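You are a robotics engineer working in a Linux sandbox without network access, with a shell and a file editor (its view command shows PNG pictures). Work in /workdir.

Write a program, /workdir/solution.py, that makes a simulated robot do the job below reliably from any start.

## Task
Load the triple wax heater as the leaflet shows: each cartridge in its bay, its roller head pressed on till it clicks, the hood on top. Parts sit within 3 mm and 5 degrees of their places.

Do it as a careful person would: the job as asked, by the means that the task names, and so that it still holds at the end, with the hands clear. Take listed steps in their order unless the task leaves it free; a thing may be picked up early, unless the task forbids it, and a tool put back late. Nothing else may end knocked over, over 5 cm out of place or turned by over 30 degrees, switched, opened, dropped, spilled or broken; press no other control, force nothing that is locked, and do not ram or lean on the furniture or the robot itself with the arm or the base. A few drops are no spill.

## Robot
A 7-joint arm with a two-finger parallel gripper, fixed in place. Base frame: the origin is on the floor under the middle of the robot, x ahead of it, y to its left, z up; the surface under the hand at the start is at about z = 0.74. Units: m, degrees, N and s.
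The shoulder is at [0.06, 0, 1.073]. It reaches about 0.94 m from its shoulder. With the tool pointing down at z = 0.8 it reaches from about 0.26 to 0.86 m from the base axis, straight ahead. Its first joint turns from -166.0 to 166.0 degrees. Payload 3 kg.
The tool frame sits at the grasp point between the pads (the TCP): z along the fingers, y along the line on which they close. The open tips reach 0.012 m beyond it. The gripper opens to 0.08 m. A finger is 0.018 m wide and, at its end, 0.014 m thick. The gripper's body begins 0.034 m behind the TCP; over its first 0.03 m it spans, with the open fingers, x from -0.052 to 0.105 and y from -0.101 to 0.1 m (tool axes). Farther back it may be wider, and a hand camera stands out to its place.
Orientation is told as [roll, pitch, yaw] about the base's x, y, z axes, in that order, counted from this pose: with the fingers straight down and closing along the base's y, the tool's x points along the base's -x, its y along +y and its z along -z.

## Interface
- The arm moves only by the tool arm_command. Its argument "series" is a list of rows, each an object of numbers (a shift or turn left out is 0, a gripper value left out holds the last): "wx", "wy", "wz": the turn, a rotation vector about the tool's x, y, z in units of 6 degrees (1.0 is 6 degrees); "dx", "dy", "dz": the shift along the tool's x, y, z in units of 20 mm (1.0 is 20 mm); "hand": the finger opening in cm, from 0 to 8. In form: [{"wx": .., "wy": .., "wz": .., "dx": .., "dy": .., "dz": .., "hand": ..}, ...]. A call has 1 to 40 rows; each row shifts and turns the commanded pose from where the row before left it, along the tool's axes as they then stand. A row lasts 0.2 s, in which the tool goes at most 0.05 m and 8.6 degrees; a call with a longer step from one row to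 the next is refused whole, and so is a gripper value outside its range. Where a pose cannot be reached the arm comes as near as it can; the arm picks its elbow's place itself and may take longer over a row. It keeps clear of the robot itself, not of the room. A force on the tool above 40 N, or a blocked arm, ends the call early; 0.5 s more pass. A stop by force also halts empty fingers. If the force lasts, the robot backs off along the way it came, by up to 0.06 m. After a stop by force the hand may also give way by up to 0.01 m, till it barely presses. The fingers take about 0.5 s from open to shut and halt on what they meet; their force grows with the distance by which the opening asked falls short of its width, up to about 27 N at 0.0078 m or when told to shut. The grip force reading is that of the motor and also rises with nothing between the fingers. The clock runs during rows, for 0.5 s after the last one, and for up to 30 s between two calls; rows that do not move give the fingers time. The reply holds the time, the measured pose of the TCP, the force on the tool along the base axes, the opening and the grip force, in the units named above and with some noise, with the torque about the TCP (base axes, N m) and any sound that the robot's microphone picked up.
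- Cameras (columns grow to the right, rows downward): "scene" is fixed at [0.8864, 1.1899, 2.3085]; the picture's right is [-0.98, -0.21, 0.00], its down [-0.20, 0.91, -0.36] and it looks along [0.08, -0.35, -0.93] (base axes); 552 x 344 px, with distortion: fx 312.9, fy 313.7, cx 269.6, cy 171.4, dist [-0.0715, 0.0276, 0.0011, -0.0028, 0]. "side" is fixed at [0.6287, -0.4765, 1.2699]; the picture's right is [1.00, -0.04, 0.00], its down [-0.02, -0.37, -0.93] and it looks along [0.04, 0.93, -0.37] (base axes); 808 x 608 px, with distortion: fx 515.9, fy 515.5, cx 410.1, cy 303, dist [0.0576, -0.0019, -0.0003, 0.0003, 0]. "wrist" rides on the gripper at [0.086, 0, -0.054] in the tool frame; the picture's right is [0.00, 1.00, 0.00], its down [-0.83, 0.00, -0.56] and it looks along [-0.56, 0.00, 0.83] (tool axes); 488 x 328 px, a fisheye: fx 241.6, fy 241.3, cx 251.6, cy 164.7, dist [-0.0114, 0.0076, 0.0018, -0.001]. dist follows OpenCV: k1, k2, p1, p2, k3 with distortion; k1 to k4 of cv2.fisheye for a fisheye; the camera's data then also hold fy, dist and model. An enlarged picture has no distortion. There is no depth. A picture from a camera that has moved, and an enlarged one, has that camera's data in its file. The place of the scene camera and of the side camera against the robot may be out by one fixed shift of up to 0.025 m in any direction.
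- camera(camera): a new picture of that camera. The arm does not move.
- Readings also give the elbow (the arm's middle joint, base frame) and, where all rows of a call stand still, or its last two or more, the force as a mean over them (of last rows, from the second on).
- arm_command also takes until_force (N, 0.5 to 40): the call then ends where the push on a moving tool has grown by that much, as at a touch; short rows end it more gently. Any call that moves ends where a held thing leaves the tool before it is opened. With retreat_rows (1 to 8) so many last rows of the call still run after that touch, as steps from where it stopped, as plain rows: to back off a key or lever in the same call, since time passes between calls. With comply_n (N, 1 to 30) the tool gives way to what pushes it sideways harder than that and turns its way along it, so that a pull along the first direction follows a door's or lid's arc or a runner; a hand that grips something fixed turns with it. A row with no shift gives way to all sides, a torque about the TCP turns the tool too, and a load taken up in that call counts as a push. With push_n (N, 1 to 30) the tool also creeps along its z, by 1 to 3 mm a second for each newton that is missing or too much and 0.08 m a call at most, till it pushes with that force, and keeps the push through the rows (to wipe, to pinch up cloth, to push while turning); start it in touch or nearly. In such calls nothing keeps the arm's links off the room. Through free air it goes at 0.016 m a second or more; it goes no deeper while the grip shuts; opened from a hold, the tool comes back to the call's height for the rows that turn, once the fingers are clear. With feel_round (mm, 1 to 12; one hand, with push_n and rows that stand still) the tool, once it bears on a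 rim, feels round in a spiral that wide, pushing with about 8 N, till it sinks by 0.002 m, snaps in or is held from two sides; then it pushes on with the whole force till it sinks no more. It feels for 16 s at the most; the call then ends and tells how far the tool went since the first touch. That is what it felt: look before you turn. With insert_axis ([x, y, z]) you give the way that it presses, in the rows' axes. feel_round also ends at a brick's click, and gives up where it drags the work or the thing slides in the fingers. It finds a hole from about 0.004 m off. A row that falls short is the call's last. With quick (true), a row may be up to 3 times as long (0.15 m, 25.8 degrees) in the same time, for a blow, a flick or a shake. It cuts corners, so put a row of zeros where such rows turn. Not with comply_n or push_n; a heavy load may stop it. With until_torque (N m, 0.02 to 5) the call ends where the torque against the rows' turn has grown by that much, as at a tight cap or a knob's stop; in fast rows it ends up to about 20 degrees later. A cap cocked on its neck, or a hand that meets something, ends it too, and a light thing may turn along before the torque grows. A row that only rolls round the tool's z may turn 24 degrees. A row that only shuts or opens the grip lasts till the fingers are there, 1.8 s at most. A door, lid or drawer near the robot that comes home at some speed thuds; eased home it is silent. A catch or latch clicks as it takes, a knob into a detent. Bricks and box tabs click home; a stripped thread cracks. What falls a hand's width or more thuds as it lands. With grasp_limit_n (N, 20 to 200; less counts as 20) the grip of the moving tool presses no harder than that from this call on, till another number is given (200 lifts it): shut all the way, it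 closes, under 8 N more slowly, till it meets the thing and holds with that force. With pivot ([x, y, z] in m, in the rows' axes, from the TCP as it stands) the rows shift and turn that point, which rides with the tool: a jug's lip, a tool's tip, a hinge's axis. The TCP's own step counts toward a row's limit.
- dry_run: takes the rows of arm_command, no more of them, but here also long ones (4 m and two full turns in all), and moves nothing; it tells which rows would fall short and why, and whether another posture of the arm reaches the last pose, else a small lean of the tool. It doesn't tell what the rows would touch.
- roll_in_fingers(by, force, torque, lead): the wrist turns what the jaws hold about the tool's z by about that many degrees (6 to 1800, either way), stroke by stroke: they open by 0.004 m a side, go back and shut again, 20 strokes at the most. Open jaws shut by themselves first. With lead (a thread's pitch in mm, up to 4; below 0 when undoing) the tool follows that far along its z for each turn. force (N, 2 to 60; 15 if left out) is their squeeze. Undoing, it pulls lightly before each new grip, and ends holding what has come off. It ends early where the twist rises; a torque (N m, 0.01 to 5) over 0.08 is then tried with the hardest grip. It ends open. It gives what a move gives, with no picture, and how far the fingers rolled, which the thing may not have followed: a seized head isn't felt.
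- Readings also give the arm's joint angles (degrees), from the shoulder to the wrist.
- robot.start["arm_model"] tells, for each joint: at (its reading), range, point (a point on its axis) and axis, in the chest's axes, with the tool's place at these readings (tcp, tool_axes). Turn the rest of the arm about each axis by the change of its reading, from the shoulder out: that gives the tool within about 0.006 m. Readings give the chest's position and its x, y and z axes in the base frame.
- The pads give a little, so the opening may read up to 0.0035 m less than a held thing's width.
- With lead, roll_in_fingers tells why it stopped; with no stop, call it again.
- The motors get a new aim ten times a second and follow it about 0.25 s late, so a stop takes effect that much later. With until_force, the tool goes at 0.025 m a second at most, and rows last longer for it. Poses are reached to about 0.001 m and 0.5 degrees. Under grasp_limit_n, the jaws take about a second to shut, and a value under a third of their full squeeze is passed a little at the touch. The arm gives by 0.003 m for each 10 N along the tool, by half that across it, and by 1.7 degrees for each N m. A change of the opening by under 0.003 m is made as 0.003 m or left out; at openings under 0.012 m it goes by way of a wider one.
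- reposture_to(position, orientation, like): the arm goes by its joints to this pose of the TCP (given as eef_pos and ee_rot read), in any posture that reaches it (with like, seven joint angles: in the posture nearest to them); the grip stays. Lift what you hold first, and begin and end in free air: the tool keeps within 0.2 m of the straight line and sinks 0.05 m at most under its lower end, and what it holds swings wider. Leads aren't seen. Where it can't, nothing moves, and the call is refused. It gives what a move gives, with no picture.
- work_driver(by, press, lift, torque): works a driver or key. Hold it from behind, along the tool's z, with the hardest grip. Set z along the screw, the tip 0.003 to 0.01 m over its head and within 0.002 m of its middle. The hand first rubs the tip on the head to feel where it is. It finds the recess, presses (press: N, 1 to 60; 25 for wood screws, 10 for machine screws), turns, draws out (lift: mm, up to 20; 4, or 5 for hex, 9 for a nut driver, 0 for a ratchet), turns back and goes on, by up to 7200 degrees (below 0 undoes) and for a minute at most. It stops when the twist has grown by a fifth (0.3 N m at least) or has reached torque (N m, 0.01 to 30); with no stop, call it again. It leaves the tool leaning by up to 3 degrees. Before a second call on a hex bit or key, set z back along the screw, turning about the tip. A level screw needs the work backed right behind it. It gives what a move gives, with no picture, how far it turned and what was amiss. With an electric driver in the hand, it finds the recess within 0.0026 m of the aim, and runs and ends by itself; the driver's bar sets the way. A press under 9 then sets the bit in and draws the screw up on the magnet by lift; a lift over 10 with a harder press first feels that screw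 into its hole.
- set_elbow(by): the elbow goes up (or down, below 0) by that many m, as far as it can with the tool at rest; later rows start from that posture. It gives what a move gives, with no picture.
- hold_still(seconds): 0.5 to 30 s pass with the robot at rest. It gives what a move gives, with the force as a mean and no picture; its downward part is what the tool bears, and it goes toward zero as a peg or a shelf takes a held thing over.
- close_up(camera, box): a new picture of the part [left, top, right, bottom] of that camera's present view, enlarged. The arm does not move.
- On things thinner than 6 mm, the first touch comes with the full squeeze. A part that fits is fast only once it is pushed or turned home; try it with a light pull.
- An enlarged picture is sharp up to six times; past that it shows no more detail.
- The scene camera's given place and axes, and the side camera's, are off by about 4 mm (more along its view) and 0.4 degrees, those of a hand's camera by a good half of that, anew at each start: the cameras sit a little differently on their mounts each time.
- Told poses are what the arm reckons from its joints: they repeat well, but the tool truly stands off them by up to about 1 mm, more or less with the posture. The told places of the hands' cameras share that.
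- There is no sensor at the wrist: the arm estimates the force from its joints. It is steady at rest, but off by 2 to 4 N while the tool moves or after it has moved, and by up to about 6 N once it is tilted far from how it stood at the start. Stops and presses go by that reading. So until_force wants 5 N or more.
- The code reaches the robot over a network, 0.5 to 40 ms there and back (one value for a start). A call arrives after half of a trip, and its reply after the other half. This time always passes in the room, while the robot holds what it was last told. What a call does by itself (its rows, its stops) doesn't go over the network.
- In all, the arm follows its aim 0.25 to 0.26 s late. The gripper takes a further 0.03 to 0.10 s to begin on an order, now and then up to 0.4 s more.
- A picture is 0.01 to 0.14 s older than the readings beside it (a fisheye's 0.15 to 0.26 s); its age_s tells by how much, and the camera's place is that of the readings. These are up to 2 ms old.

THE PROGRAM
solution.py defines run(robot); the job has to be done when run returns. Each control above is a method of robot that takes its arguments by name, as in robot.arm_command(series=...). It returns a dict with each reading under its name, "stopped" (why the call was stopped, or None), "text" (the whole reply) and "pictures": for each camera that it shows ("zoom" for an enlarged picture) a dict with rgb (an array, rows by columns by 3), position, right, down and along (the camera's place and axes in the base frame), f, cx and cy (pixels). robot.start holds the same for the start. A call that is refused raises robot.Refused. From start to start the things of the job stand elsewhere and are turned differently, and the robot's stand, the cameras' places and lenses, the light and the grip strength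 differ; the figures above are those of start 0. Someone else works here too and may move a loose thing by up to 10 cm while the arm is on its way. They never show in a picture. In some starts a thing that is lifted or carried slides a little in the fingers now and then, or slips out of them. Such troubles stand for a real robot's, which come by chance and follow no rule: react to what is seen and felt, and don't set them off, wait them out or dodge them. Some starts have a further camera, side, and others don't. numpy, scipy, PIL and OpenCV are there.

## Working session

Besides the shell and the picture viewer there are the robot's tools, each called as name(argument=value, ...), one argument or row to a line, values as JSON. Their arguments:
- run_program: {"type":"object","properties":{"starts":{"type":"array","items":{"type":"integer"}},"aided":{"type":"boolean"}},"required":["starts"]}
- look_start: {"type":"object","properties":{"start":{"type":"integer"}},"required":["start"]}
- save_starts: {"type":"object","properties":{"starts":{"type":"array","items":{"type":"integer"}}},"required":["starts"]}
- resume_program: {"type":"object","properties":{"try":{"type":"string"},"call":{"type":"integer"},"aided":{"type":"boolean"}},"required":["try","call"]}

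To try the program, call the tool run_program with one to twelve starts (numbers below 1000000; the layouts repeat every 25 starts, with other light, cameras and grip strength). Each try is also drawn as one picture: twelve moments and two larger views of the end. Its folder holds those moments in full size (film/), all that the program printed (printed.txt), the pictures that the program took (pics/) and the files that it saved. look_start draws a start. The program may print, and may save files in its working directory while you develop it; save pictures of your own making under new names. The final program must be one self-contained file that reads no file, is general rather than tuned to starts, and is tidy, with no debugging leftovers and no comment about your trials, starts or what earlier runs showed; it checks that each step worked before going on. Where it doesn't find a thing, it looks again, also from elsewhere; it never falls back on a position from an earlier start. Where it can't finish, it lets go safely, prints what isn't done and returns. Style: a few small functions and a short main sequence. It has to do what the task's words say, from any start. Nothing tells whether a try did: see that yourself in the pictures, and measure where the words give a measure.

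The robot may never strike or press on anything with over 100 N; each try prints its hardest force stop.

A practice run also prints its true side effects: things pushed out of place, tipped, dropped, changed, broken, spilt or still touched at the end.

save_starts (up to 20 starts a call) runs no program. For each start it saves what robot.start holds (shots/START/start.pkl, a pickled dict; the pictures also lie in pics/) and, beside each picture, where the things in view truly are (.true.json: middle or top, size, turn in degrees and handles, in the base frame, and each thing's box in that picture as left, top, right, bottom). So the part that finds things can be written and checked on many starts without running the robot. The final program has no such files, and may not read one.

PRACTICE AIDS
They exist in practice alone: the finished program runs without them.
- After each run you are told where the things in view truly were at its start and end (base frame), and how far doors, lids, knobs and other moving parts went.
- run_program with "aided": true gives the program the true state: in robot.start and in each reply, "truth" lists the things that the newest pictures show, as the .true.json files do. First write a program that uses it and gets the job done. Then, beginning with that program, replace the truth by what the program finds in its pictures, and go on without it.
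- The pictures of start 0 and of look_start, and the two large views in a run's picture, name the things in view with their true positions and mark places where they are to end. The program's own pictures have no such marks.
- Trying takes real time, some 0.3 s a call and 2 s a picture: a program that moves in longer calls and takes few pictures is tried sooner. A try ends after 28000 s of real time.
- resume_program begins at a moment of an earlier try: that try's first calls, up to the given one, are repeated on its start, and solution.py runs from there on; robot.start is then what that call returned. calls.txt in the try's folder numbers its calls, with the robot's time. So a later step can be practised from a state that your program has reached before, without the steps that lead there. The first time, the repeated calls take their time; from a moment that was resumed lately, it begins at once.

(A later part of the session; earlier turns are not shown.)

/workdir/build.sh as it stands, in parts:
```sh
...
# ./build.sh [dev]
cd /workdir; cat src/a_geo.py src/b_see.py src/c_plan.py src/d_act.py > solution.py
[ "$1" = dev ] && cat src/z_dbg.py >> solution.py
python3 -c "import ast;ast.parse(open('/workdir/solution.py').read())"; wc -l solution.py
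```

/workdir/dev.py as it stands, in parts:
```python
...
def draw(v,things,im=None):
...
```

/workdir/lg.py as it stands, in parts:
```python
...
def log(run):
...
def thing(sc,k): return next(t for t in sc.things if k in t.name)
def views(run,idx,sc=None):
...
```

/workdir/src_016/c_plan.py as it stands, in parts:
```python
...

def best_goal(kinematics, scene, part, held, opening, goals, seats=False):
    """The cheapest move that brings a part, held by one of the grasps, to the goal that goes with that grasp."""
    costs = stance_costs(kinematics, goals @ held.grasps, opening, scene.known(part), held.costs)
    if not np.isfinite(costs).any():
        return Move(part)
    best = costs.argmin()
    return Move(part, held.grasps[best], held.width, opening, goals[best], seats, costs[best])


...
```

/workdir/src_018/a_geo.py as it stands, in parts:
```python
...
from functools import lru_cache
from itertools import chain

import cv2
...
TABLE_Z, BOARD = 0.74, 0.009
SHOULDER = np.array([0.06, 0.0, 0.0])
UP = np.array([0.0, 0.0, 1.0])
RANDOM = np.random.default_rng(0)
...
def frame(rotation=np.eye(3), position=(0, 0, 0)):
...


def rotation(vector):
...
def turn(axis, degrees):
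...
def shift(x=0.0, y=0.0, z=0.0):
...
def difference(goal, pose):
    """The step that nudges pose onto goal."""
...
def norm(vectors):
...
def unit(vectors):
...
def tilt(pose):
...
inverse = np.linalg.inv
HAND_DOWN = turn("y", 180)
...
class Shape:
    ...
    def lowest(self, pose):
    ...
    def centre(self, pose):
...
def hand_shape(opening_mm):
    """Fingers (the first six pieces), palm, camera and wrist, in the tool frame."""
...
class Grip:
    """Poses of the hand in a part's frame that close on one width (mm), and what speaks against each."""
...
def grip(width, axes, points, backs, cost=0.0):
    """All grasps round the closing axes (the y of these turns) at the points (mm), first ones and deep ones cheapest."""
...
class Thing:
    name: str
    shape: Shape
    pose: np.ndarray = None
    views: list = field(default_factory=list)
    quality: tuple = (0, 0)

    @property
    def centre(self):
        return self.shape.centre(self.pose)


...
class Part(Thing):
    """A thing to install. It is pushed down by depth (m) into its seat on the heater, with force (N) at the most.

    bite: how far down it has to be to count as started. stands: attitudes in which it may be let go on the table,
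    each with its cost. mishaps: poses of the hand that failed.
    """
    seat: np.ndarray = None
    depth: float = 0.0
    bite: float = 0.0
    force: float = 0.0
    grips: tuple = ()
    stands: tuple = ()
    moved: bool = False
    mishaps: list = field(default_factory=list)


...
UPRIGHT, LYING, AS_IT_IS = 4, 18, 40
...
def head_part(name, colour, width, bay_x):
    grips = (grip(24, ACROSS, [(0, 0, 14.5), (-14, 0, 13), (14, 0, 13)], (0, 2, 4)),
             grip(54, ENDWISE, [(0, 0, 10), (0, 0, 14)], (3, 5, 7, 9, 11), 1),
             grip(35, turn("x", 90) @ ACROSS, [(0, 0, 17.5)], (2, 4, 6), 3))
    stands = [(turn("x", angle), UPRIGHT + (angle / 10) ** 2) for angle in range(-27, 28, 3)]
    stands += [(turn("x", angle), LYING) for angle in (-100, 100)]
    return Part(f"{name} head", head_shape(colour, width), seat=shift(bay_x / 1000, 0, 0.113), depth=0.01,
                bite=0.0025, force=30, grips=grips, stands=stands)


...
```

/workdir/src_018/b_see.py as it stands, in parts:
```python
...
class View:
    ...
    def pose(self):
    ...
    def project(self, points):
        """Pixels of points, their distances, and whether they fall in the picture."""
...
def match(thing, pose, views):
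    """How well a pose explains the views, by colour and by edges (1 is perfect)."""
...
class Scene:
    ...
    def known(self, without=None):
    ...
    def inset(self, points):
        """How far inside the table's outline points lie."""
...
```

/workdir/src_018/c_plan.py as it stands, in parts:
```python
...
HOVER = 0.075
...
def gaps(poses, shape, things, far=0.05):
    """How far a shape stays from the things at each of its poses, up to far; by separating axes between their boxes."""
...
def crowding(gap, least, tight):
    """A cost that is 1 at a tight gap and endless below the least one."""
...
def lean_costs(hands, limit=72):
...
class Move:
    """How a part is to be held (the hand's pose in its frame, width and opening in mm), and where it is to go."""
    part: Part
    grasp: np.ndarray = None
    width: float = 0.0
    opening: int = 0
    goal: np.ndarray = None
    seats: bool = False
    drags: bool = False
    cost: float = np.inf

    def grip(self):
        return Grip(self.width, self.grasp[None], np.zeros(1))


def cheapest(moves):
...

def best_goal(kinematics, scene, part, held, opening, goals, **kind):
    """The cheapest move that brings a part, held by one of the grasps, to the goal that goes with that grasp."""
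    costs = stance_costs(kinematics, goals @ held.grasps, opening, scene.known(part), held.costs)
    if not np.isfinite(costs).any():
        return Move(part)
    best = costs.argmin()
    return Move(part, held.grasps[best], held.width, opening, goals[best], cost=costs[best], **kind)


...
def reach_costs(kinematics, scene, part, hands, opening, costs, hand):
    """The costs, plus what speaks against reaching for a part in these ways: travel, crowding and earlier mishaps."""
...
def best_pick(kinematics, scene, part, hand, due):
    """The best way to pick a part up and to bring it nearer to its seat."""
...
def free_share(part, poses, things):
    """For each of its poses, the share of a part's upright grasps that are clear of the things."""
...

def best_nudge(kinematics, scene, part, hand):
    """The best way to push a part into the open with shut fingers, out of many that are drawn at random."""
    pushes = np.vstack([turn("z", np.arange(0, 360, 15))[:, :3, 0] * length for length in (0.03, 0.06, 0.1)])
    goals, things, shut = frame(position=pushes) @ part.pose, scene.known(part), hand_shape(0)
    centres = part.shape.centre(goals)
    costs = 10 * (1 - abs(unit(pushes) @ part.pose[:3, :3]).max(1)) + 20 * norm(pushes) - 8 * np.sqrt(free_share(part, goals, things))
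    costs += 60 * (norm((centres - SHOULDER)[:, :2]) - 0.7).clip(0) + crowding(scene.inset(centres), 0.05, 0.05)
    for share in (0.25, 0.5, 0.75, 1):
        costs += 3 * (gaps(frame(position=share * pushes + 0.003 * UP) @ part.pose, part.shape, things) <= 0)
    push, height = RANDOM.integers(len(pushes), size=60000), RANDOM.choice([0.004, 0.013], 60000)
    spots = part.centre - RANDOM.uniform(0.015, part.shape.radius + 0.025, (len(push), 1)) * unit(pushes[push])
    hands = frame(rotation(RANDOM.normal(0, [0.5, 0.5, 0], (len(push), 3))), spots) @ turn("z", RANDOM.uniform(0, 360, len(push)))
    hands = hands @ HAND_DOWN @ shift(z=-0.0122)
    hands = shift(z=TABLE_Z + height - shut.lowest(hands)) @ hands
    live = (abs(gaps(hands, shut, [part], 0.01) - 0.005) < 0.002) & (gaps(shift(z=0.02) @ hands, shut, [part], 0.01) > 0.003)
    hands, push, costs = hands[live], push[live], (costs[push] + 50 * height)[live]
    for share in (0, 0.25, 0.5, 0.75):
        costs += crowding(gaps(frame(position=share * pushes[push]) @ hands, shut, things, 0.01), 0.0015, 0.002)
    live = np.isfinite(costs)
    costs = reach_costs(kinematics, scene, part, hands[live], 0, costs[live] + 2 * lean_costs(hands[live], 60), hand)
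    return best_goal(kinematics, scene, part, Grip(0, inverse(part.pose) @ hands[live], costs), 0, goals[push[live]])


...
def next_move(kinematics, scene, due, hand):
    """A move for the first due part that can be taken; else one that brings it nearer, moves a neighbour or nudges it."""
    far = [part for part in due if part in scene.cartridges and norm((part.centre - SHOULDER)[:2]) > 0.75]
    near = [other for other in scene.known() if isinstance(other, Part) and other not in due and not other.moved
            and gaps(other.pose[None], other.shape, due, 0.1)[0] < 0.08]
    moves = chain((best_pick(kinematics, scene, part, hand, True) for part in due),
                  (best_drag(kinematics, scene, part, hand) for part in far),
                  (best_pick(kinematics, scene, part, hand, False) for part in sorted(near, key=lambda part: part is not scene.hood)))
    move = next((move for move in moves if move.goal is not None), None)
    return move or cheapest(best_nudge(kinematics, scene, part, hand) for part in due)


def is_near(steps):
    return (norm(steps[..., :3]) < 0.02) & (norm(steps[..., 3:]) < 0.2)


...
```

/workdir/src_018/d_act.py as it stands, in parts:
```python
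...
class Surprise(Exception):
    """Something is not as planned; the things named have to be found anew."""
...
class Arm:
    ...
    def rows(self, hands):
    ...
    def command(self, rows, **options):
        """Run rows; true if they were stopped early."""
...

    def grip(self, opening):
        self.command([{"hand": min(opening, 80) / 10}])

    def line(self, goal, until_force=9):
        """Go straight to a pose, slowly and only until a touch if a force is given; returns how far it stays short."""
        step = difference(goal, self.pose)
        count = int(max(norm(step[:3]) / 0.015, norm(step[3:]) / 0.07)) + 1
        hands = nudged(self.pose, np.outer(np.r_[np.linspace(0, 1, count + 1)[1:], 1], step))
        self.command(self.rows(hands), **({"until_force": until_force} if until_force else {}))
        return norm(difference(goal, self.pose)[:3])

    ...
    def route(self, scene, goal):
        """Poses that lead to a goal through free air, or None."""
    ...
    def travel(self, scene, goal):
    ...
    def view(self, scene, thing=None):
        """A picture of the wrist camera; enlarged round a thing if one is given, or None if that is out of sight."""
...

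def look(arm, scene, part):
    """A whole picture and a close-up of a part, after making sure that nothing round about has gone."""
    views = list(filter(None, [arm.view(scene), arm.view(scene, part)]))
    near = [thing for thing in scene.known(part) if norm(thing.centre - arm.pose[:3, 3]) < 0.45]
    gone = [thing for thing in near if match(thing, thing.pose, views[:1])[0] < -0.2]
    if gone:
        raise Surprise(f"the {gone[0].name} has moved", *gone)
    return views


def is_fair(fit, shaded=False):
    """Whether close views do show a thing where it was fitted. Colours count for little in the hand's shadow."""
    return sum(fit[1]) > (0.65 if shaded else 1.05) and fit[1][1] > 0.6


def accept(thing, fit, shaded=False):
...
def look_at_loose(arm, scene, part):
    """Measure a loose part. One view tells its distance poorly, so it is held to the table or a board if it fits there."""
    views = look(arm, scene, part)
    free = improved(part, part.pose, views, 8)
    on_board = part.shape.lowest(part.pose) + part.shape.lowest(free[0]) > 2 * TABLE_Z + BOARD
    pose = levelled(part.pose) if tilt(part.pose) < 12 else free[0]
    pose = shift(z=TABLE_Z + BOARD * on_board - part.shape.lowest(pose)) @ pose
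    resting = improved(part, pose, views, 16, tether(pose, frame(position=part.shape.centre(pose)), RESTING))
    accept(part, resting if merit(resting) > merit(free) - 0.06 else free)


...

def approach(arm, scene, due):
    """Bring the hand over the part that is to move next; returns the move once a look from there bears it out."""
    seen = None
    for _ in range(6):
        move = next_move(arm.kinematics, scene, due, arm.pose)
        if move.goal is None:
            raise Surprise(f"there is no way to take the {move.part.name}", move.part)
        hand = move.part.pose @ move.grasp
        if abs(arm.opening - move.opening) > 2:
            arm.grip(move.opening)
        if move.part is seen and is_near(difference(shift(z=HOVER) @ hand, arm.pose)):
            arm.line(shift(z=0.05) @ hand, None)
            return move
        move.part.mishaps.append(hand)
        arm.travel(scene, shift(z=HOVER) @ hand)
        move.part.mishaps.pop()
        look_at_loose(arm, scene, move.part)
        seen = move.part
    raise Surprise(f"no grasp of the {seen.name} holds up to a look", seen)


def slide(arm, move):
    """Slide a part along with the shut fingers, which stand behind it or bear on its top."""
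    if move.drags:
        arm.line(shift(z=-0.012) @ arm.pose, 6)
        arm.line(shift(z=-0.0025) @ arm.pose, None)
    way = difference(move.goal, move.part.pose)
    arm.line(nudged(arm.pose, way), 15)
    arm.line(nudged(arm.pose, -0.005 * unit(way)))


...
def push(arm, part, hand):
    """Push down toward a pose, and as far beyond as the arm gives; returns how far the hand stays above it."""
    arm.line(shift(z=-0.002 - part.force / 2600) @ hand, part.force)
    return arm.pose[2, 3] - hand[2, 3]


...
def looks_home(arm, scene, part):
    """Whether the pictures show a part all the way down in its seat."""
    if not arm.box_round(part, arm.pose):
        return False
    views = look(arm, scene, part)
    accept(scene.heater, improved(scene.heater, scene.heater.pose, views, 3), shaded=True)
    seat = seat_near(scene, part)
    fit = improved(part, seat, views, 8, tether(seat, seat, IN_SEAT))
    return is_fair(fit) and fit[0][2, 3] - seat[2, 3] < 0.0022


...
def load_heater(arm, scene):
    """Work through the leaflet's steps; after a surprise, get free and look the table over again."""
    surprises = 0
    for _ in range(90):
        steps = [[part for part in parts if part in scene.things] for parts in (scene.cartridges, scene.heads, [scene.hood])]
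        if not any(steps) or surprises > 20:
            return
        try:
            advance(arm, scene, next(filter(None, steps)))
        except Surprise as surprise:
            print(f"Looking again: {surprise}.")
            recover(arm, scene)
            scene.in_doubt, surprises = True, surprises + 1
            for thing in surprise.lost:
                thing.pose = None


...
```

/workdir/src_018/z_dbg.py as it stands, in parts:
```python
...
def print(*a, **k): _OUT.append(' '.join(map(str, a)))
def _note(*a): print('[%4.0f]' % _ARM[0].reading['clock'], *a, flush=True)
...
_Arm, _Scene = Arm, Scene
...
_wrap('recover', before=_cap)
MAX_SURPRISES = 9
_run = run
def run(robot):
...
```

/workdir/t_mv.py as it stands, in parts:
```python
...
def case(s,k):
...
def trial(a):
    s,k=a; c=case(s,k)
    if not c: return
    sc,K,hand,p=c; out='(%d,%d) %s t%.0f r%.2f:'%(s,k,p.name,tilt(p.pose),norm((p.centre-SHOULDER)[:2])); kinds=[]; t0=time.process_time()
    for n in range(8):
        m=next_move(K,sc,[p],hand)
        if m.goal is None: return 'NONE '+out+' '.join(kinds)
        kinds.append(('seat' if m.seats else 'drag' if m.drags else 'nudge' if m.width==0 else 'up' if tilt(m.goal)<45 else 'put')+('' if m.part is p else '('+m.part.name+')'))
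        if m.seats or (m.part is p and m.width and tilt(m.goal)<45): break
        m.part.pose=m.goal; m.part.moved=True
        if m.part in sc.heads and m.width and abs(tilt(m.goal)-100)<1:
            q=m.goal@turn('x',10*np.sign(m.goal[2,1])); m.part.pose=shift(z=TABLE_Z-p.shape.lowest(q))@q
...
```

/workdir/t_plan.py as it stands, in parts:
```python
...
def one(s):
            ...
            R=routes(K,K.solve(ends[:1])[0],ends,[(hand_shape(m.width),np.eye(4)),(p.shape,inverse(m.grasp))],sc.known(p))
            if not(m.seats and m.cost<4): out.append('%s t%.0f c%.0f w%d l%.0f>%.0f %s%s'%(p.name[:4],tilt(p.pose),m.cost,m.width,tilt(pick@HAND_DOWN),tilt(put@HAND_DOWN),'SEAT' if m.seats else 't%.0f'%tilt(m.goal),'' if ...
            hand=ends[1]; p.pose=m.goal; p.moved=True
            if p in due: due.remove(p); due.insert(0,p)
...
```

```bash
cd /workdir && python3 - <<'E'
import re
p='src/c_plan.py'; s=open(p).read()
a=s.index('def best_nudge('); b=s.index('def is_near(')
new='''def promising_pushes(scene, part, count=8):
    """The shifts along the table that best begin a part's way to where it can be taken, and their costs."""
    lengths = np.array([0.015, 0.03, 0.05, 0.07, 0.1, 0.13, 0.16, 0.2])
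    ways = turn("z", np.arange(0, 360, 15))[:, None, :3, 0] * lengths[:, None]
    goals, things = frame(position=ways.reshape(-1, 3) + 0.003 * UP) @ part.pose, scene.known(part)
    centres = part.shape.centre(goals)
    blocked = (gaps(goals, part.shape, things) <= 0) | (scene.inset(centres) < 0.05)
    costs = 60 * (norm((centres - SHOULDER)[:, :2]) - 0.68).clip(0) - 10 * np.sqrt(free_share(part, goals, things))
    costs = costs.reshape(len(ways), -1) + 25 * lengths + 8 * blocked.reshape(len(ways), -1).cumsum(1) + 9 * (lengths < 0.02)
    best = np.argsort(costs.min(1))[:count]
    return ways[best, costs[best].argmin(1).clip(None, 3)], costs[best].min(1)


def best_slide(kinematics, scene, part, hand, draws=60000):
    """The best of many random ways to slide a part with shut fingers: from behind it, or on top of a lying cartridge."""
    (pushes, costs), shut = promising_pushes(scene, part), hand_shape(0)
    push, height = RANDOM.integers(len(pushes), size=draws), RANDOM.choice([0.004, 0.013], draws)
    pushes, costs = pushes[push], costs[push] + 50 * height
    behind = RANDOM.uniform(0.015, part.shape.radius + 0.025, draws)
    costs += 8 * (1 - abs(unit(pushes) @ part.pose[:3, :3]).max(1))
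    if part in scene.cartridges and tilt(part.pose) > 45:
        behind[::20], height[::20] = 0, 2 * part.centre[2] - part.shape.lowest(part.pose) - TABLE_Z + 0.005
    hands = frame(rotation(RANDOM.normal(0, [0.5, 0.5, 0], (draws, 3))), part.centre - behind[:, None] * unit(pushes))
    hands = hands @ turn("z", RANDOM.uniform(0, 360, draws)) @ HAND_DOWN @ shift(z=-0.0122)
    hands = shift(z=TABLE_Z + height - shut.lowest(hands)) @ hands
    live = (abs(gaps(hands, shut, [part], 0.01) - 0.005) < 0.002) & (gaps(shift(z=0.02) @ hands, shut, [part], 0.01) > 0.003)
    hands, pushes, costs = hands[live], pushes[live], costs[live] + 2 * lean_costs(hands[live], 60)
    for share in (0, 0.25, 0.5, 0.75):
        costs += crowding(gaps(frame(position=share * pushes) @ hands, shut, scene.known(part), 0.01), 0.0015, 0.002)
    costs = reach_costs(kinematics, scene, part, hands, 0, costs, hand)
    return best_goal(kinematics, scene, part, Grip(0, inverse(part.pose) @ hands, costs), 0, frame(position=pushes) @ part.pose)


def next_move(kinematics, scene, due, hand):
    """A move for the first due part that can be taken; else one that takes a neighbour away, or slides a due part."""
    near = [other for other in scene.known() if isinstance(other, Part) and other not in due and other.handled < 3
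            and gaps(other.pose[None], other.shape, due, 0.1)[0] < 0.08]
    moves = (best_pick(kinematics, scene, part, hand, part in due) for part in due + near[::-1])
    move = next((move for move in moves if move.goal is not None), None)
    return move or cheapest(best_slide(kinematics, scene, part, hand) for part in due)


'''
s=s[:a]+new+s[b:]
s=s.replace("    drags: bool = False\n","")
s=s.replace("def best_goal(kinematics, scene, part, held, opening, goals, **kind):","def best_goal(kinematics, scene, part, held, opening, goals, seats=False):")
s=s.replace("goals[best], cost=costs[best], **kind)","goals[best], seats, costs[best])")
s=s.replace("near[::-1])","sorted(near, key=lambda part: part is not scene.hood))")
s=s.replace("""    moves = (best_pick(kinematics, scene, part, hand, part in due) for part in due + sorted(near, key=lambda part: part is not scene.hood))
""","""    near.sort(key=lambda part: part is not scene.hood)
    moves = (best_pick(kinematics, scene, part, hand, part in due) for part in due + near)
""")
open(p,'w').write(s)
p='src/a_geo.py'; s=open(p).read()
s=s.replace("from itertools import chain\n","")
s=s.replace("    moved: bool = False\n","    handled: int = 0\n")
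s=s.replace("""    stands += [(turn("x", angle), LYING) for angle in (-100, 100)]
""","""    stands += [(turn("y", angle), UPRIGHT + (angle / 10) ** 2) for angle in range(-40, 41, 10)]
    stands += [(turn("x", angle), LYING) for angle in (-100, 100)]
""")
open(p,'w').write(s)
p='t_mv.py'; s=open(p).read()
s=s.replace("'drag' if m.drags else","'drag' if m.width==0 and hand_shape(0).lowest(m.part.pose@m.grasp)>m.part.centre[2]+.008 else").replace("m.part.moved=True","m.part.handled+=1")
open(p,'w').write(s)
p='t_plan.py'; s=open(p).read()
s=s.replace("p.moved=True","p.handled+=1")
open(p,'w').write(s)
E
head -12 dev.py; time python3 t_mv.py "range(21)"
```

```text
import glob,time,pickle,sys
for f in sorted(glob.glob('/workdir/src/[a-d]_*.py')): exec(compile(open(f).read(),f,'exec'))
from mo import mont
from surv import load
PAL=np.array([(140,170,140),(70,120,170),(255,255,255),(0,200,255),(170,130,255),(0,200,0),(255,100,0),(200,0,140),(120,110,160),(30,30,30),(0,0,0)],np.uint8)
def tcp_of(r): return frame(Rotation.from_euler('xyz',r['ee_rot'],degrees=True).as_matrix(),r['eef_pos'])@HAND_DOWN
def mkview(l,scene):
    v=View(l['pic'],Thing('hand',hand_shape(round(l['r']['grip_width']*1000)),tcp_of(l['r'])),scene); v.tag=l['tag']; return v
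def rgb_of(v): return np.clip(cv2.cvtColor(v.lab/np.float32([1,1.5,1.5]),cv2.COLOR_Lab2BGR)*255,0,255).astype(np.uint8)
def draw(v,things,im=None):
    im=rgb_of(v) if im is None else im
    for t in things:
LOOP (35,8) rose cartridge t90 r0.82:drag nudge drag nudge drag nudge drag nudge 40s
NONE (35,11) narrow head t110 r0.85:
NONE (35,19) medium head t90 r0.82:
LOOP (41,0) honey cartridge t90 r0.86:drag drag drag drag drag drag drag drag 39s
NONE (41,11) narrow head t110 r0.84:
252 nudge 20 drag 17 bad [(35, 8), (35, 11), (35, 19), (41, 0), (41, 11)]
real	6m49.361s
user	12m2.259s
sys	0m55.754s
```

```bash
cd /workdir && python3 t_top.py "[(35, 8), (35, 11), (35, 19), (41, 0), (41, 11)]" && cat > t19.py <<'E'
from t_mv import *
for s,k in eval(sys.argv[1]):
    sc,K,hand,p=case(s,k); print('==',s,k,p.name,np.round(p.centre,3))
    for n in range(3):
        P,C=promising_pushes(sc,p); out=unit((p.centre-SHOULDER)*[1,1,0])
        print(' pushes',[(round(float(np.degrees(np.arctan2(np.cross(out,q)[2],out@q)))),round(float(norm(q)),2),round(float(c),1)) for q,c in zip(P,C)])
        m=next_move(K,sc,[p],hand)
        if m.goal is None: print(' none'); break
        print(' ',m.width,round(m.cost,1),np.round(p.shape.centre(m.goal),3),'r',norm((p.shape.centre(m.goal)-SHOULDER)[:2]).round(3),'lean',tilt(p.pose@m.grasp@HAND_DOWN).round())
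        m.part.pose=m.goal
E
python3 t19.py "[(35, 8), (35, 11), (35, 19), (41, 0), (41, 11)]"
```

```text
== 35 8 rose cartridge [0.45  0.72  0.752]
 pushes [(148, 0.03, 7.5), (-62, 0.03, 10.0), (-47, 0.03, 10.3), (43, 0.03, 10.4), (-32, 0.03, 10.6), (28, 0.03, 10.7), (-17, 0.03, 10.8), (13, 0.03, 10.8)]
  0 12.2 [0.424 0.705 0.752] r 0.793 lean 27.0
 pushes [(-48, 0.03, 8.8), (-33, 0.03, 9.1), (162, 0.03, 13.8), (-18, 0.03, 17.3), (177, 0.03, 21.7), (-168, 0.03, 21.8), (-153, 0.03, 22.0), (147, 0.03, 22.0)]
  0 12.6 [0.453 0.712 0.752] r 0.814 lean 13.0
 pushes [(134, 0.03, 7.5), (44, 0.05, 7.6), (-46, 0.03, 10.0), (-31, 0.03, 10.3), (29, 0.03, 10.4), (-16, 0.03, 10.5), (14, 0.03, 10.5), (-1, 0.03, 10.6)]
  0 12.1 [0.424 0.705 0.752] r 0.793 lean 24.0
== 35 11 narrow head [0.574 0.676 0.751]
 pushes [(-128, 0.07, 1.6), (-143, 0.07, 2.5), (-113, 0.07, 2.6), (-158, 0.07, 4.0), (-98, 0.07, 5.1), (97, 0.07, 6.2), (112, 0.05, 7.5), (-173, 0.03, 9.1)]
 none
== 35 19 medium head [0.535 0.674 0.767]
 pushes [(-115, 0.07, 1.2), (80, 0.07, 6.6), (-100, 0.07, 7.2), (-85, 0.07, 8.0), (65, 0.05, 9.3), (-70, 0.03, 10.1), (-55, 0.03, 10.5), (50, 0.03, 10.6)]
 none
== 41 0 honey cartridge [0.405 0.793 0.753]
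 pushes [(-141, 0.05, 6.6), (-126, 0.07, 10.5), (-111, 0.03, 11.2), (-96, 0.03, 11.7), (69, 0.03, 12.5), (54, 0.03, 12.9), (99, 0.03, 19.6), (84, 0.03, 20.1)]
  0 14.9 [0.418 0.745 0.753] r 0.826 lean 31.0
 pushes [(146, 0.03, 4.7), (161, 0.05, 7.2), (176, 0.03, 7.7), (-79, 0.03, 9.9), (-64, 0.03, 10.3), (101, 0.03, 10.4), (-49, 0.03, 10.7), (-34, 0.03, 11.0)]
  0 9.2 [0.392 0.73  0.753] r 0.802 lean 21.0
 pushes [(-36, 0.03, 6.1), (174, 0.03, 6.3), (-6, 0.03, 6.5), (-51, 0.03, 7.3), (-81, 0.03, 8.4), (-66, 0.03, 8.8), (-21, 0.03, 9.7), (159, 0.05, 13.8)]
  0 10.8 [0.418 0.745 0.753] r 0.826 lean 24.0
== 41 11 narrow head [0.558 0.676 0.751]
 pushes [(-129, 0.07, 8.8), (-144, 0.03, 8.9), (-114, 0.03, 9.6), (-99, 0.03, 10.1), (-174, 0.03, 16.5), (171, 0.03, 16.5), (-159, 0.03, 16.6), (156, 0.03, 16.7)]
 none
```

View /workdir/v/a.png

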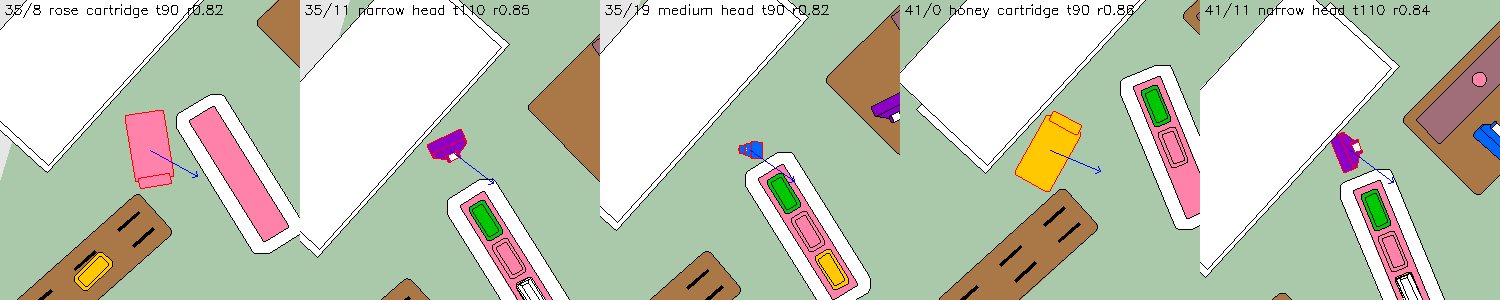

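```bash
cd /workdir && python3 - <<'E'
p='src/c_plan.py'; s=open(p).read()
s=s.replace("""    blocked = (gaps(goals, part.shape, things) <= 0) | (scene.inset(centres) < 0.05)
""","""    overlap = (0.002 - gaps(goals, part.shape, things)).clip(0) + (0.06 - scene.inset(centres)).clip(0)
""").replace("8 * blocked.reshape(len(ways), -1).cumsum(1)","200 * overlap.reshape(len(ways), -1).cumsum(1)")
open(p,'w').write(s)
p='t_mv.py'; s=open(p).read()
s=s.replace("        m.part.pose=m.goal; m.part.handled+=1","        if m.width==0: m.part.mishaps.append(m.part.pose@m.grasp)\n        m.part.pose=m.goal; m.part.handled+=1")
open(p,'w').write(s)
E
python3 t_mv.py "[(35, 8), (41, 0),(26,8),(26,9),(46,7),(46,15),(31,19),(39,11)]" v
cat > t20.py <<'E'
from lg import *
run='018_start55'; L=log(run)
idx=[i for i,l in enumerate(L) if l['tag']=='camera' and l['held']]
T=[]
for i in idx:
    sc,V=views(run,[i]); v=V[0]; t=thing(sc,'wide') if any('wide' in t.name for t in sc.things) else None
    if t is None or t.pose is None: continue
    d=norm(t.centre-v.hand.pose[:3,3]); q=match(t,t.pose,V)
    if d<0.45 and q[0]<-0.1: print(i,round(d,2),np.round(q,2),v.project(t.centre)[0].round()); T.append(draw(v,[t]))
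cv2.imwrite('v/a.png',np.hstack(T[:2]))
E
python3 t20.py
```

```text
(35,8) rose cartridge t90 r0.82:drag drag up 10s
(41,0) honey cartridge t90 r0.86:drag drag put up 10s
(26,8) rose cartridge t90 r0.67:drag put up 6s
(26,9) aloe cartridge t90 r0.67:up(hood) put(narrow head) drag put up 8s
(46,7) honey cartridge t90 r0.53:drag up 6s
(46,15) rose cartridge t90 r0.58:up(hood) drag up(hood) up(hood) drag put up 19s
(31,19) medium head t110 r0.70:up(hood) nudge nudge nudge put up 23s
(39,11) narrow head t121 r0.64:nudge put up 9s
8 nudge 2 drag 6 bad []
37 0.42 [-0.33  0.7 ] [-15. 180.]
86 0.42 [-0.36  0.72] [-18. 179.]
100 0.42 [-0.37  0.47] [783. 178.]
114 0.42 [-0.3   0.66] [-15. 178.]
128 0.43 [-0.14  0.65] [-17. 162.]
130 0.43 [-0.12  0.62] [-14. 165.]
```

```bash
cd /workdir && grep -n 'moved\|drags' src/[a-d]_*.py
```

```text
src/a_geo.py:92:        self.moved = lambda pose: Piece(ring_a, ring_b, colour, radius, smooth, solid, pose @ place)
src/b_see.py:217:def edge_terms(edges, view, reach, pose, moved=np.eye(4)):
src/b_see.py:218:    """Weighted distances of points (once moved) from their edges, and their slopes by their thing's pose and the camera's."""
src/b_see.py:222:    points = apply(moved, points)
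src/b_see.py:288:                edges, moved = view.edges(thing, seen_at, reach), thing.pose @ inverse(seen_at)
src/b_see.py:289:                error, by_pose, by_camera = edge_terms(edges, view, reach, thing.pose, moved)
src/b_see.py:448:        pieces = self.heater.shape.pieces + [piece.moved(part.seat) for piece in part.shape.pieces]
src/d_act.py:215:        raise Surprise(f"the {gone[0].name} has moved", *gone)
src/d_act.py:290:    if move.drags:
src/d_act.py:304:    part.moved = True
src/d_act.py:458:    take(arm, approach(arm, scene, sorted(found, key=lambda part: not part.moved)))
```

```bash
cd /workdir && python3 - <<'E'
p='src/d_act.py'; s=open(p).read()
old=s[s.index('def look(arm, scene, part):'):s.index('def is_fair(')]
s=s.replace(old,'''def look(arm, scene, part):
    """A whole picture and, if it is in sight, a close-up of a part."""
    return list(filter(None, [arm.view(scene), arm.view(scene, part)]))


def check_surroundings(scene, part, view):
    """Make sure that the things round a part are still there. Each of them may raise the alarm once."""
    for thing in scene.known(part):
        in_sight = norm(thing.centre - part.centre) < 0.3 and view.project(thing.centre)[2]
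        if in_sight and not thing.missed and match(thing, thing.pose, [view])[0] < -0.2:
            thing.missed = True
            raise Surprise(f"the {thing.name} has moved", thing)


''')
s=s.replace('''    views = look(arm, scene, part)
    free = improved''','''    views = look(arm, scene, part)
    check_surroundings(scene, part, views[0])
    free = improved''')
s=s.replace('''    if move.drags:
''','''    if hand_shape(0).lowest(arm.pose) > move.part.centre[2] + 0.008 and move.part.name.endswith("cartridge"):
''')
s=s.replace("    part.moved = True\n","    part.handled += 1\n").replace("not part.moved","not part.handled")
old=s[s.index('def approach('):s.index('def slide(')]
s=s.replace(old,'''def approach(arm, scene, due):
    """Bring the hand over the part that is to move next; returns the move once a look from there bears it out."""
    move = next_move(arm.kinematics, scene, due, arm.pose)
    for _ in range(5):
        part, expected = move.part, move.part.pose
        if move.goal is None:
            raise Surprise(f"there is no way to take the {part.name}", part)
        if abs(arm.opening - move.opening) > 2:
            arm.grip(move.opening)
        part.mishaps.append(expected @ move.grasp)
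        arm.travel(scene, shift(z=HOVER) @ expected @ move.grasp)
        part.mishaps.pop()
        look_at_loose(arm, scene, part)
        if move.width > 0 or not is_near(5 * difference(part.pose, expected)):
            move = next_move(arm.kinematics, scene, due, arm.pose)
        if move.part is part and move.goal is not None and is_near(difference(shift(z=HOVER) @ part.pose @ move.grasp, arm.pose)):
            return move
    raise Surprise(f"no grasp of the {part.name} holds up to a look", part)


''')
s=s.replace('''    part.mishaps.append(hand)
    if arm.line(hand) > 0.004:''','''    part.mishaps.append(hand)
    if abs(arm.opening - move.opening) > 2:
        arm.grip(move.opening)
    arm.line(shift(z=0.05) @ hand, None)
    if arm.line(hand) > 0.004:''')
s=s.replace('''        if abs(arm.opening - move.opening) > 2:
            arm.grip(move.opening)
''','''        arm.grip(move.opening)
''').replace('''    if abs(arm.opening - move.opening) > 2:
        arm.grip(move.opening)
''','''    arm.grip(move.opening)
''')
s=s.replace('''    def grip(self, opening):
        self.command([{"hand": min(opening, 80) / 10}])
''','''    def grip(self, opening):
        if abs(self.opening - opening) > 2:
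            self.command([{"hand": min(opening, 80) / 10}])
''')
s=s.replace('''    def line(self, goal, until_force=9):''','''    def line(self, goal, until_force=9, stride=0.015):''').replace("norm(step[:3]) / 0.015,","norm(step[:3]) / stride,")
s=s.replace("arm.line(shift(z=-0.002 - part.force / 2600) @ hand, part.force)","arm.line(shift(z=-0.002 - part.force / 2600) @ hand, part.force, stride=0.0028)")
open(p,'w').write(s)
p='src/a_geo.py'; s=open(p).read()
s=s.replace("    quality: tuple = (0, 0)\n","    quality: tuple = (0, 0)\n    missed: bool = False\n")
open(p,'w').write(s)
p='t_plan.py'; s=open(p).read()
s=s.replace("            if not(m.seats and m.cost<4)","            if R: ins=sc.inset(p.shape.centre(R[0]@inverse(m.grasp))); out.append('[in%.0f h%.0f]'%(ins.min()*100,(p.shape.lowest(R[0]@inverse(m.grasp)).max()-TABLE_Z)*100))\n            if not(m.seats and m.cost<4)")
open(p,'w').write(s)
E
time python3 t_plan.py "[25,26,27,28,29,31,32,33,35,39,41,46]"
```

```text
== 26 | [in29 h16] | [in14 h8] | rose t90 c26 w56 l15>15 t90 | [in9 h15] | rose t90 c10 w56 l30>60 t0 | [in21 h16] | [in18 h15] | aloe t90 c10 w56 l39>51 t0 | [in18 h16] | [in19 h8] | wide t103 c24 w54 l20>13 t100 | [in14 h8] | wide t110 c15 w54 l35>57 t18 | [in18 h20] | [in18 h8] | narr t120 c25 w54 l31>7 t100 | [in13 h8] | narr t110 c15 w54 l35>57 t18 | [in18 h20] | [in18 h8] | medi t115 c25 w54 l10>14 t100 | [in12 h7] | medi t110 c15 w54 l35>57 t18 | [in18 h20] | [in29 h21] n16 18s
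== 25 | [in28 h16] | [in20 h19] | rose t90 c10 w56 l45>45 t0 | [in20 h20] | [in9 h8] | aloe t90 c24 w56 l12>12 t90 | [in15 h8] | aloe t90 c9 w56 l24>66 t0 | [in17 h16] | [in16 h8] | wide t111 c24 w54 l6>5 t100 | [in11 h8] | wide t110 c15 w54 l35>57 t18 | [in17 h20] | [in16 h8] | narr t103 c26 w54 l25>26 t100 | [in11 h12] | narr t110 c15 w54 l35>57 t18 | [in17 h20] | [in16 h8] | medi t109 c25 w54 l29>38 t100 | [in11 h8] | medi t110 c15 w54 l35>57 t18 | [in17 h20] | [in23 h21] n16 20s
== 27 | [in31 h16] | [in29 h16] | [in19 h16] | aloe t90 c10 w56 l48>42 t0 | [in19 h16] | [in15 h9] | wide t113 c14 w54 l62>36 t15 | [in15 h20] | [in19 h17] | narr t90 c25 w54 l12>2 t100 | [in11 h8] | narr t110 c15 w54 l35>57 t18 | [in19 h20] | [in14 h8] | medi t110 c17 w54 l50>36 t24 | [in15 h20] | [in21 h20] n12 15s
== 28 | [in27 h16] | [in10 h18] | rose t90 c9 w25 l54>36 t0 | [in15 h16] | [in28 h16] | [in13 h9] | wide t111 c17 w54 l54>36 t21 | [in18 h20] | [in13 h8] | narr t119 c21 w54 l40>54 t27 | [in18 h20] | [in17 h8] | medi t110 c17 w54 l29>57 t24 | [in18 h20] | [in23 h20] n11 13s
== 29 | [in29 h16] | [in22 h17] | hone t90 c26 w56 l33>33 t90 | [in18 h12] | hone t90 c10 w56 l21>69 t0 | [in20 h16] | [in22 h16] | [in19 h8] | wide t110 c25 w54 l2>8 t100 | [in17 h8] | wide t110 c15 w54 l35>57 t18 | [in17 h20] | [in16 h8] | narr t107 c26 w54 l28>32 t100 | [in11 h8] | narr t110 c15 w54 l35>57 t18 | [in15 h20] | [in17 h8] | medi t85 c15 w54 l13>57 t15 | [in18 h20] | [in23 h21] n14 14s
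== 31 | [in27 h17] | [in32 h16] | [in20 h16] | [in12 h8] | wide t111 c55 w54 l48>48 t111 | [in11 h8] | wide t121 c18 w54 l37>57 t27 | [in15 h20] | [in15 h9] | narr t1 c13 w54 l46>42 t3 | [in15 h20] | [in15 h9] | hood t0 c8 w20 l0>0 t0 | [in19 h18] | medi t111 c25 w54 l3>14 t100 | [in11 h8] | medi t110 c15 w54 l35>57 t18 | [in19 h20] | [in15 h20] n13 14s
== 32 | [in28 h16] | [in29 h16] | [in13 h16] | [in16 h8] | wide t131 c24 w54 l6>26 t100 | [in10 h12] | wide t110 c15 w54 l35>57 t18 | [in15 h20] | [in17 h8] | medi t1 c12 w54 l20>21 t0 | [in17 h20] | [in17 h9] | hood t0 c8 w20 l0>0 t0 | [in16 h23] | narr t110 c21 w54 l47>36 t27 | [in21 h20] | [in17 h20] n12 13s
== 33 | [in29 h16] | [in30 h17] | [in20 h16] | aloe t90 c11 w56 l18>72 t0 | [in23 h16] | [in22 h17] | narr t90 c16 w54 l30>36 t24 | [in23 h20] | [in16 h8] | medi t110 c16 w54 l53>36 t21 | [in17 h20] | [in17 h9] | hood t0 c8 w20 l0>0 t0 | [in22 h23] | wide t110 c16 w54 l53>36 t21 | [in23 h20] | [in17 h20] n12 13s
== 35 | [in17 h16] | hone t0 c5 w25 l18>18 SEAT | [in20 h8] | rose t90 c24 w56 l9>9 t90 | [in16 h15] | rose t90 c10 w56 l24>66 t0 | [in18 h16] | [in18 h8] | aloe t0 c8 w56 l21>21 t0 | [in18 h16] | [in18 h8] | wide t90 c19 w54 l27>36 t27 | [in18 h20] | [in15 h10] | narr t91 c13 w54 l52>36 t3 | [in15 h20] | [in16 h8] | medi t110 c18 w54 l29>57 t24 | [in18 h20] | [in20 h20] n13 16s
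== 39 | [in27 h17] | [in27 h16] | [in13 h8] | aloe t90 c24 w56 l12>12 t90 | [in15 h8] | aloe t90 c10 w56 l21>69 t0 | [in17 h16] | [in15 h8] | wide t121 c19 w54 l37>57 t27 | [in17 h20] | [in17 h8] | narr t91 c53 w35 l9>9 t91 | [in10 h8] | narr t101 c12 w54 l35>54 t12 | [in17 h20] | [in17 h9] | medi t1 c10 w54 l9>9 t0 | [in17 h20] | [in27 h20] n13 20s
== 41 | [in15 h12] | hone t90 c27 w56 l18>18 t90 | [in10 h15] | hone t90 c10 w56 l27>63 t0 | [in16 h16] | [in16 h16] | rose t90 c11 w56 l18>72 t0 | [in18 h16] | [in24 h16] | [in18 h8] | narr t85 c15 w54 l31>36 t18 | [in18 h20] | [in18 h9] | hood t0 c8 w20 l0>0 t0 | [in10 h17] | wide t110 c20 w54 l26>57 t27 | [in18 h20] | [in19 h23] | medi t110 c16 w54 l35>57 t18 | [in18 h20] | [in18 h21] n14 20s
== 46 | [in14 h15] | aloe t90 c11 w56 l18>72 t0 | [in16 h16] | [in18 h8] | rose t90 c-6 w0 l14>14 t90 | [in12 h15] | rose t90 c10 w56 l27>63 t0 | [in16 h16] | [in18 h12] | hone t87 c10 w56 l24>63 t0 | [in19 h16] | [in14 h8] | wide t108 c15 w54 l38>54 t18 | [in16 h20] | [in16 h9] | hood t0 c8 w20 l0>0 t0 | [in19 h23] | narr t91 c13 w54 l28>54 t9 | [in19 h20] | [in31 h20] | [in16 h20] n14 30s
real	1m51.049s
user	3m22.352s
sys	0m2.888s
```

```bash
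cd /workdir && python3 - <<'E'
p='src/d_act.py'; s=open(p).read()
s=s.replace('''    """Whether the pictures show a part all the way down in its seat."""''','''    """Whether the pictures show a part all the way down in its seat; a fainter match will do if it was felt to be there."""''')
s=s.replace('''    return is_fair(fit) and fit[0][2, 3] - seat[2, 3] < 0.0022
''','''    felt_home = part.pose[2, 3] - seat[2, 3] < 0.002
    return (is_fair(fit) or felt_home and fit[1][1] > 0.45) and fit[0][2, 3] - seat[2, 3] < 0.0022
''')
s=s.replace("surprises > 20","surprises > 30").replace("for _ in range(90):","for _ in range(110):")
open(p,'w').write(s)
p='src/z_dbg.py'; s=open(p).read()
s=s.replace("MAX_SURPRISES = 9\n","""MAX_SURPRISES, DROP = 12, 0.0
_RNG, _travel, _NDROP = [], _Arm.travel, [0]
def _dropping_travel(arm, scene, goal):
    if not _RNG: _RNG.append(np.random.default_rng(int(arm.robot.start['pictures']['wrist']['rgb'].sum())))
    if arm.held and _NDROP[0] < 6 and not is_near(difference(goal, arm.pose)) and _RNG[0].random() < DROP * (1.5 if arm.held.seats else 0.5):
        hands = arm.route(scene, goal)
        if hands is not None:
            share = _RNG[0].random() ** 0.6; _NDROP[0] += 1
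            arm.command(arm.rows(hands[1:2 + int(share * (len(hands) - 1))]))
            part, arm.held = arm.held.part, None
            arm.command([{'hand': min(8, arm.opening / 10 + 1.5)}])
            _note('TEST DROP', part.name, 'at %.2f' % share, np.round(arm.pose[:3, 3], 3))
            raise Surprise(f'test drop of the {part.name}', part)
    _travel(arm, scene, goal)
_Arm.travel = _dropping_travel
""").replace("> 1600","> 1900")
open(p,'w').write(s)
E
./build.sh dev && rm -rf src_019 && cp -r src src_019
cat > brief.sh <<'E'
#!/bin/sh
# ./brief.sh NNN : only the unusual lines of each try
for d in runs/$1_*; do echo "== $d"; grep -v '^         ' $d/full.txt | grep -v 'heater q0.[5-9]' | grep -E 'Looking|DEV|Trace|Error|NOT HOME|PRESS|UNWIND|DRY|TEST|limit|push -> [2-9]|push -> [1-9][0-9]|w0/0|c[3-9][0-9]\.|q-|q0\.[0-9]* 0\.[0-6]|loaded|Not inst|err\([^)]*([2-9]|[1-9][0-9])\.' | cut -c1-135; done
E
chmod +x brief.sh
```

```text
1661 solution.py
```

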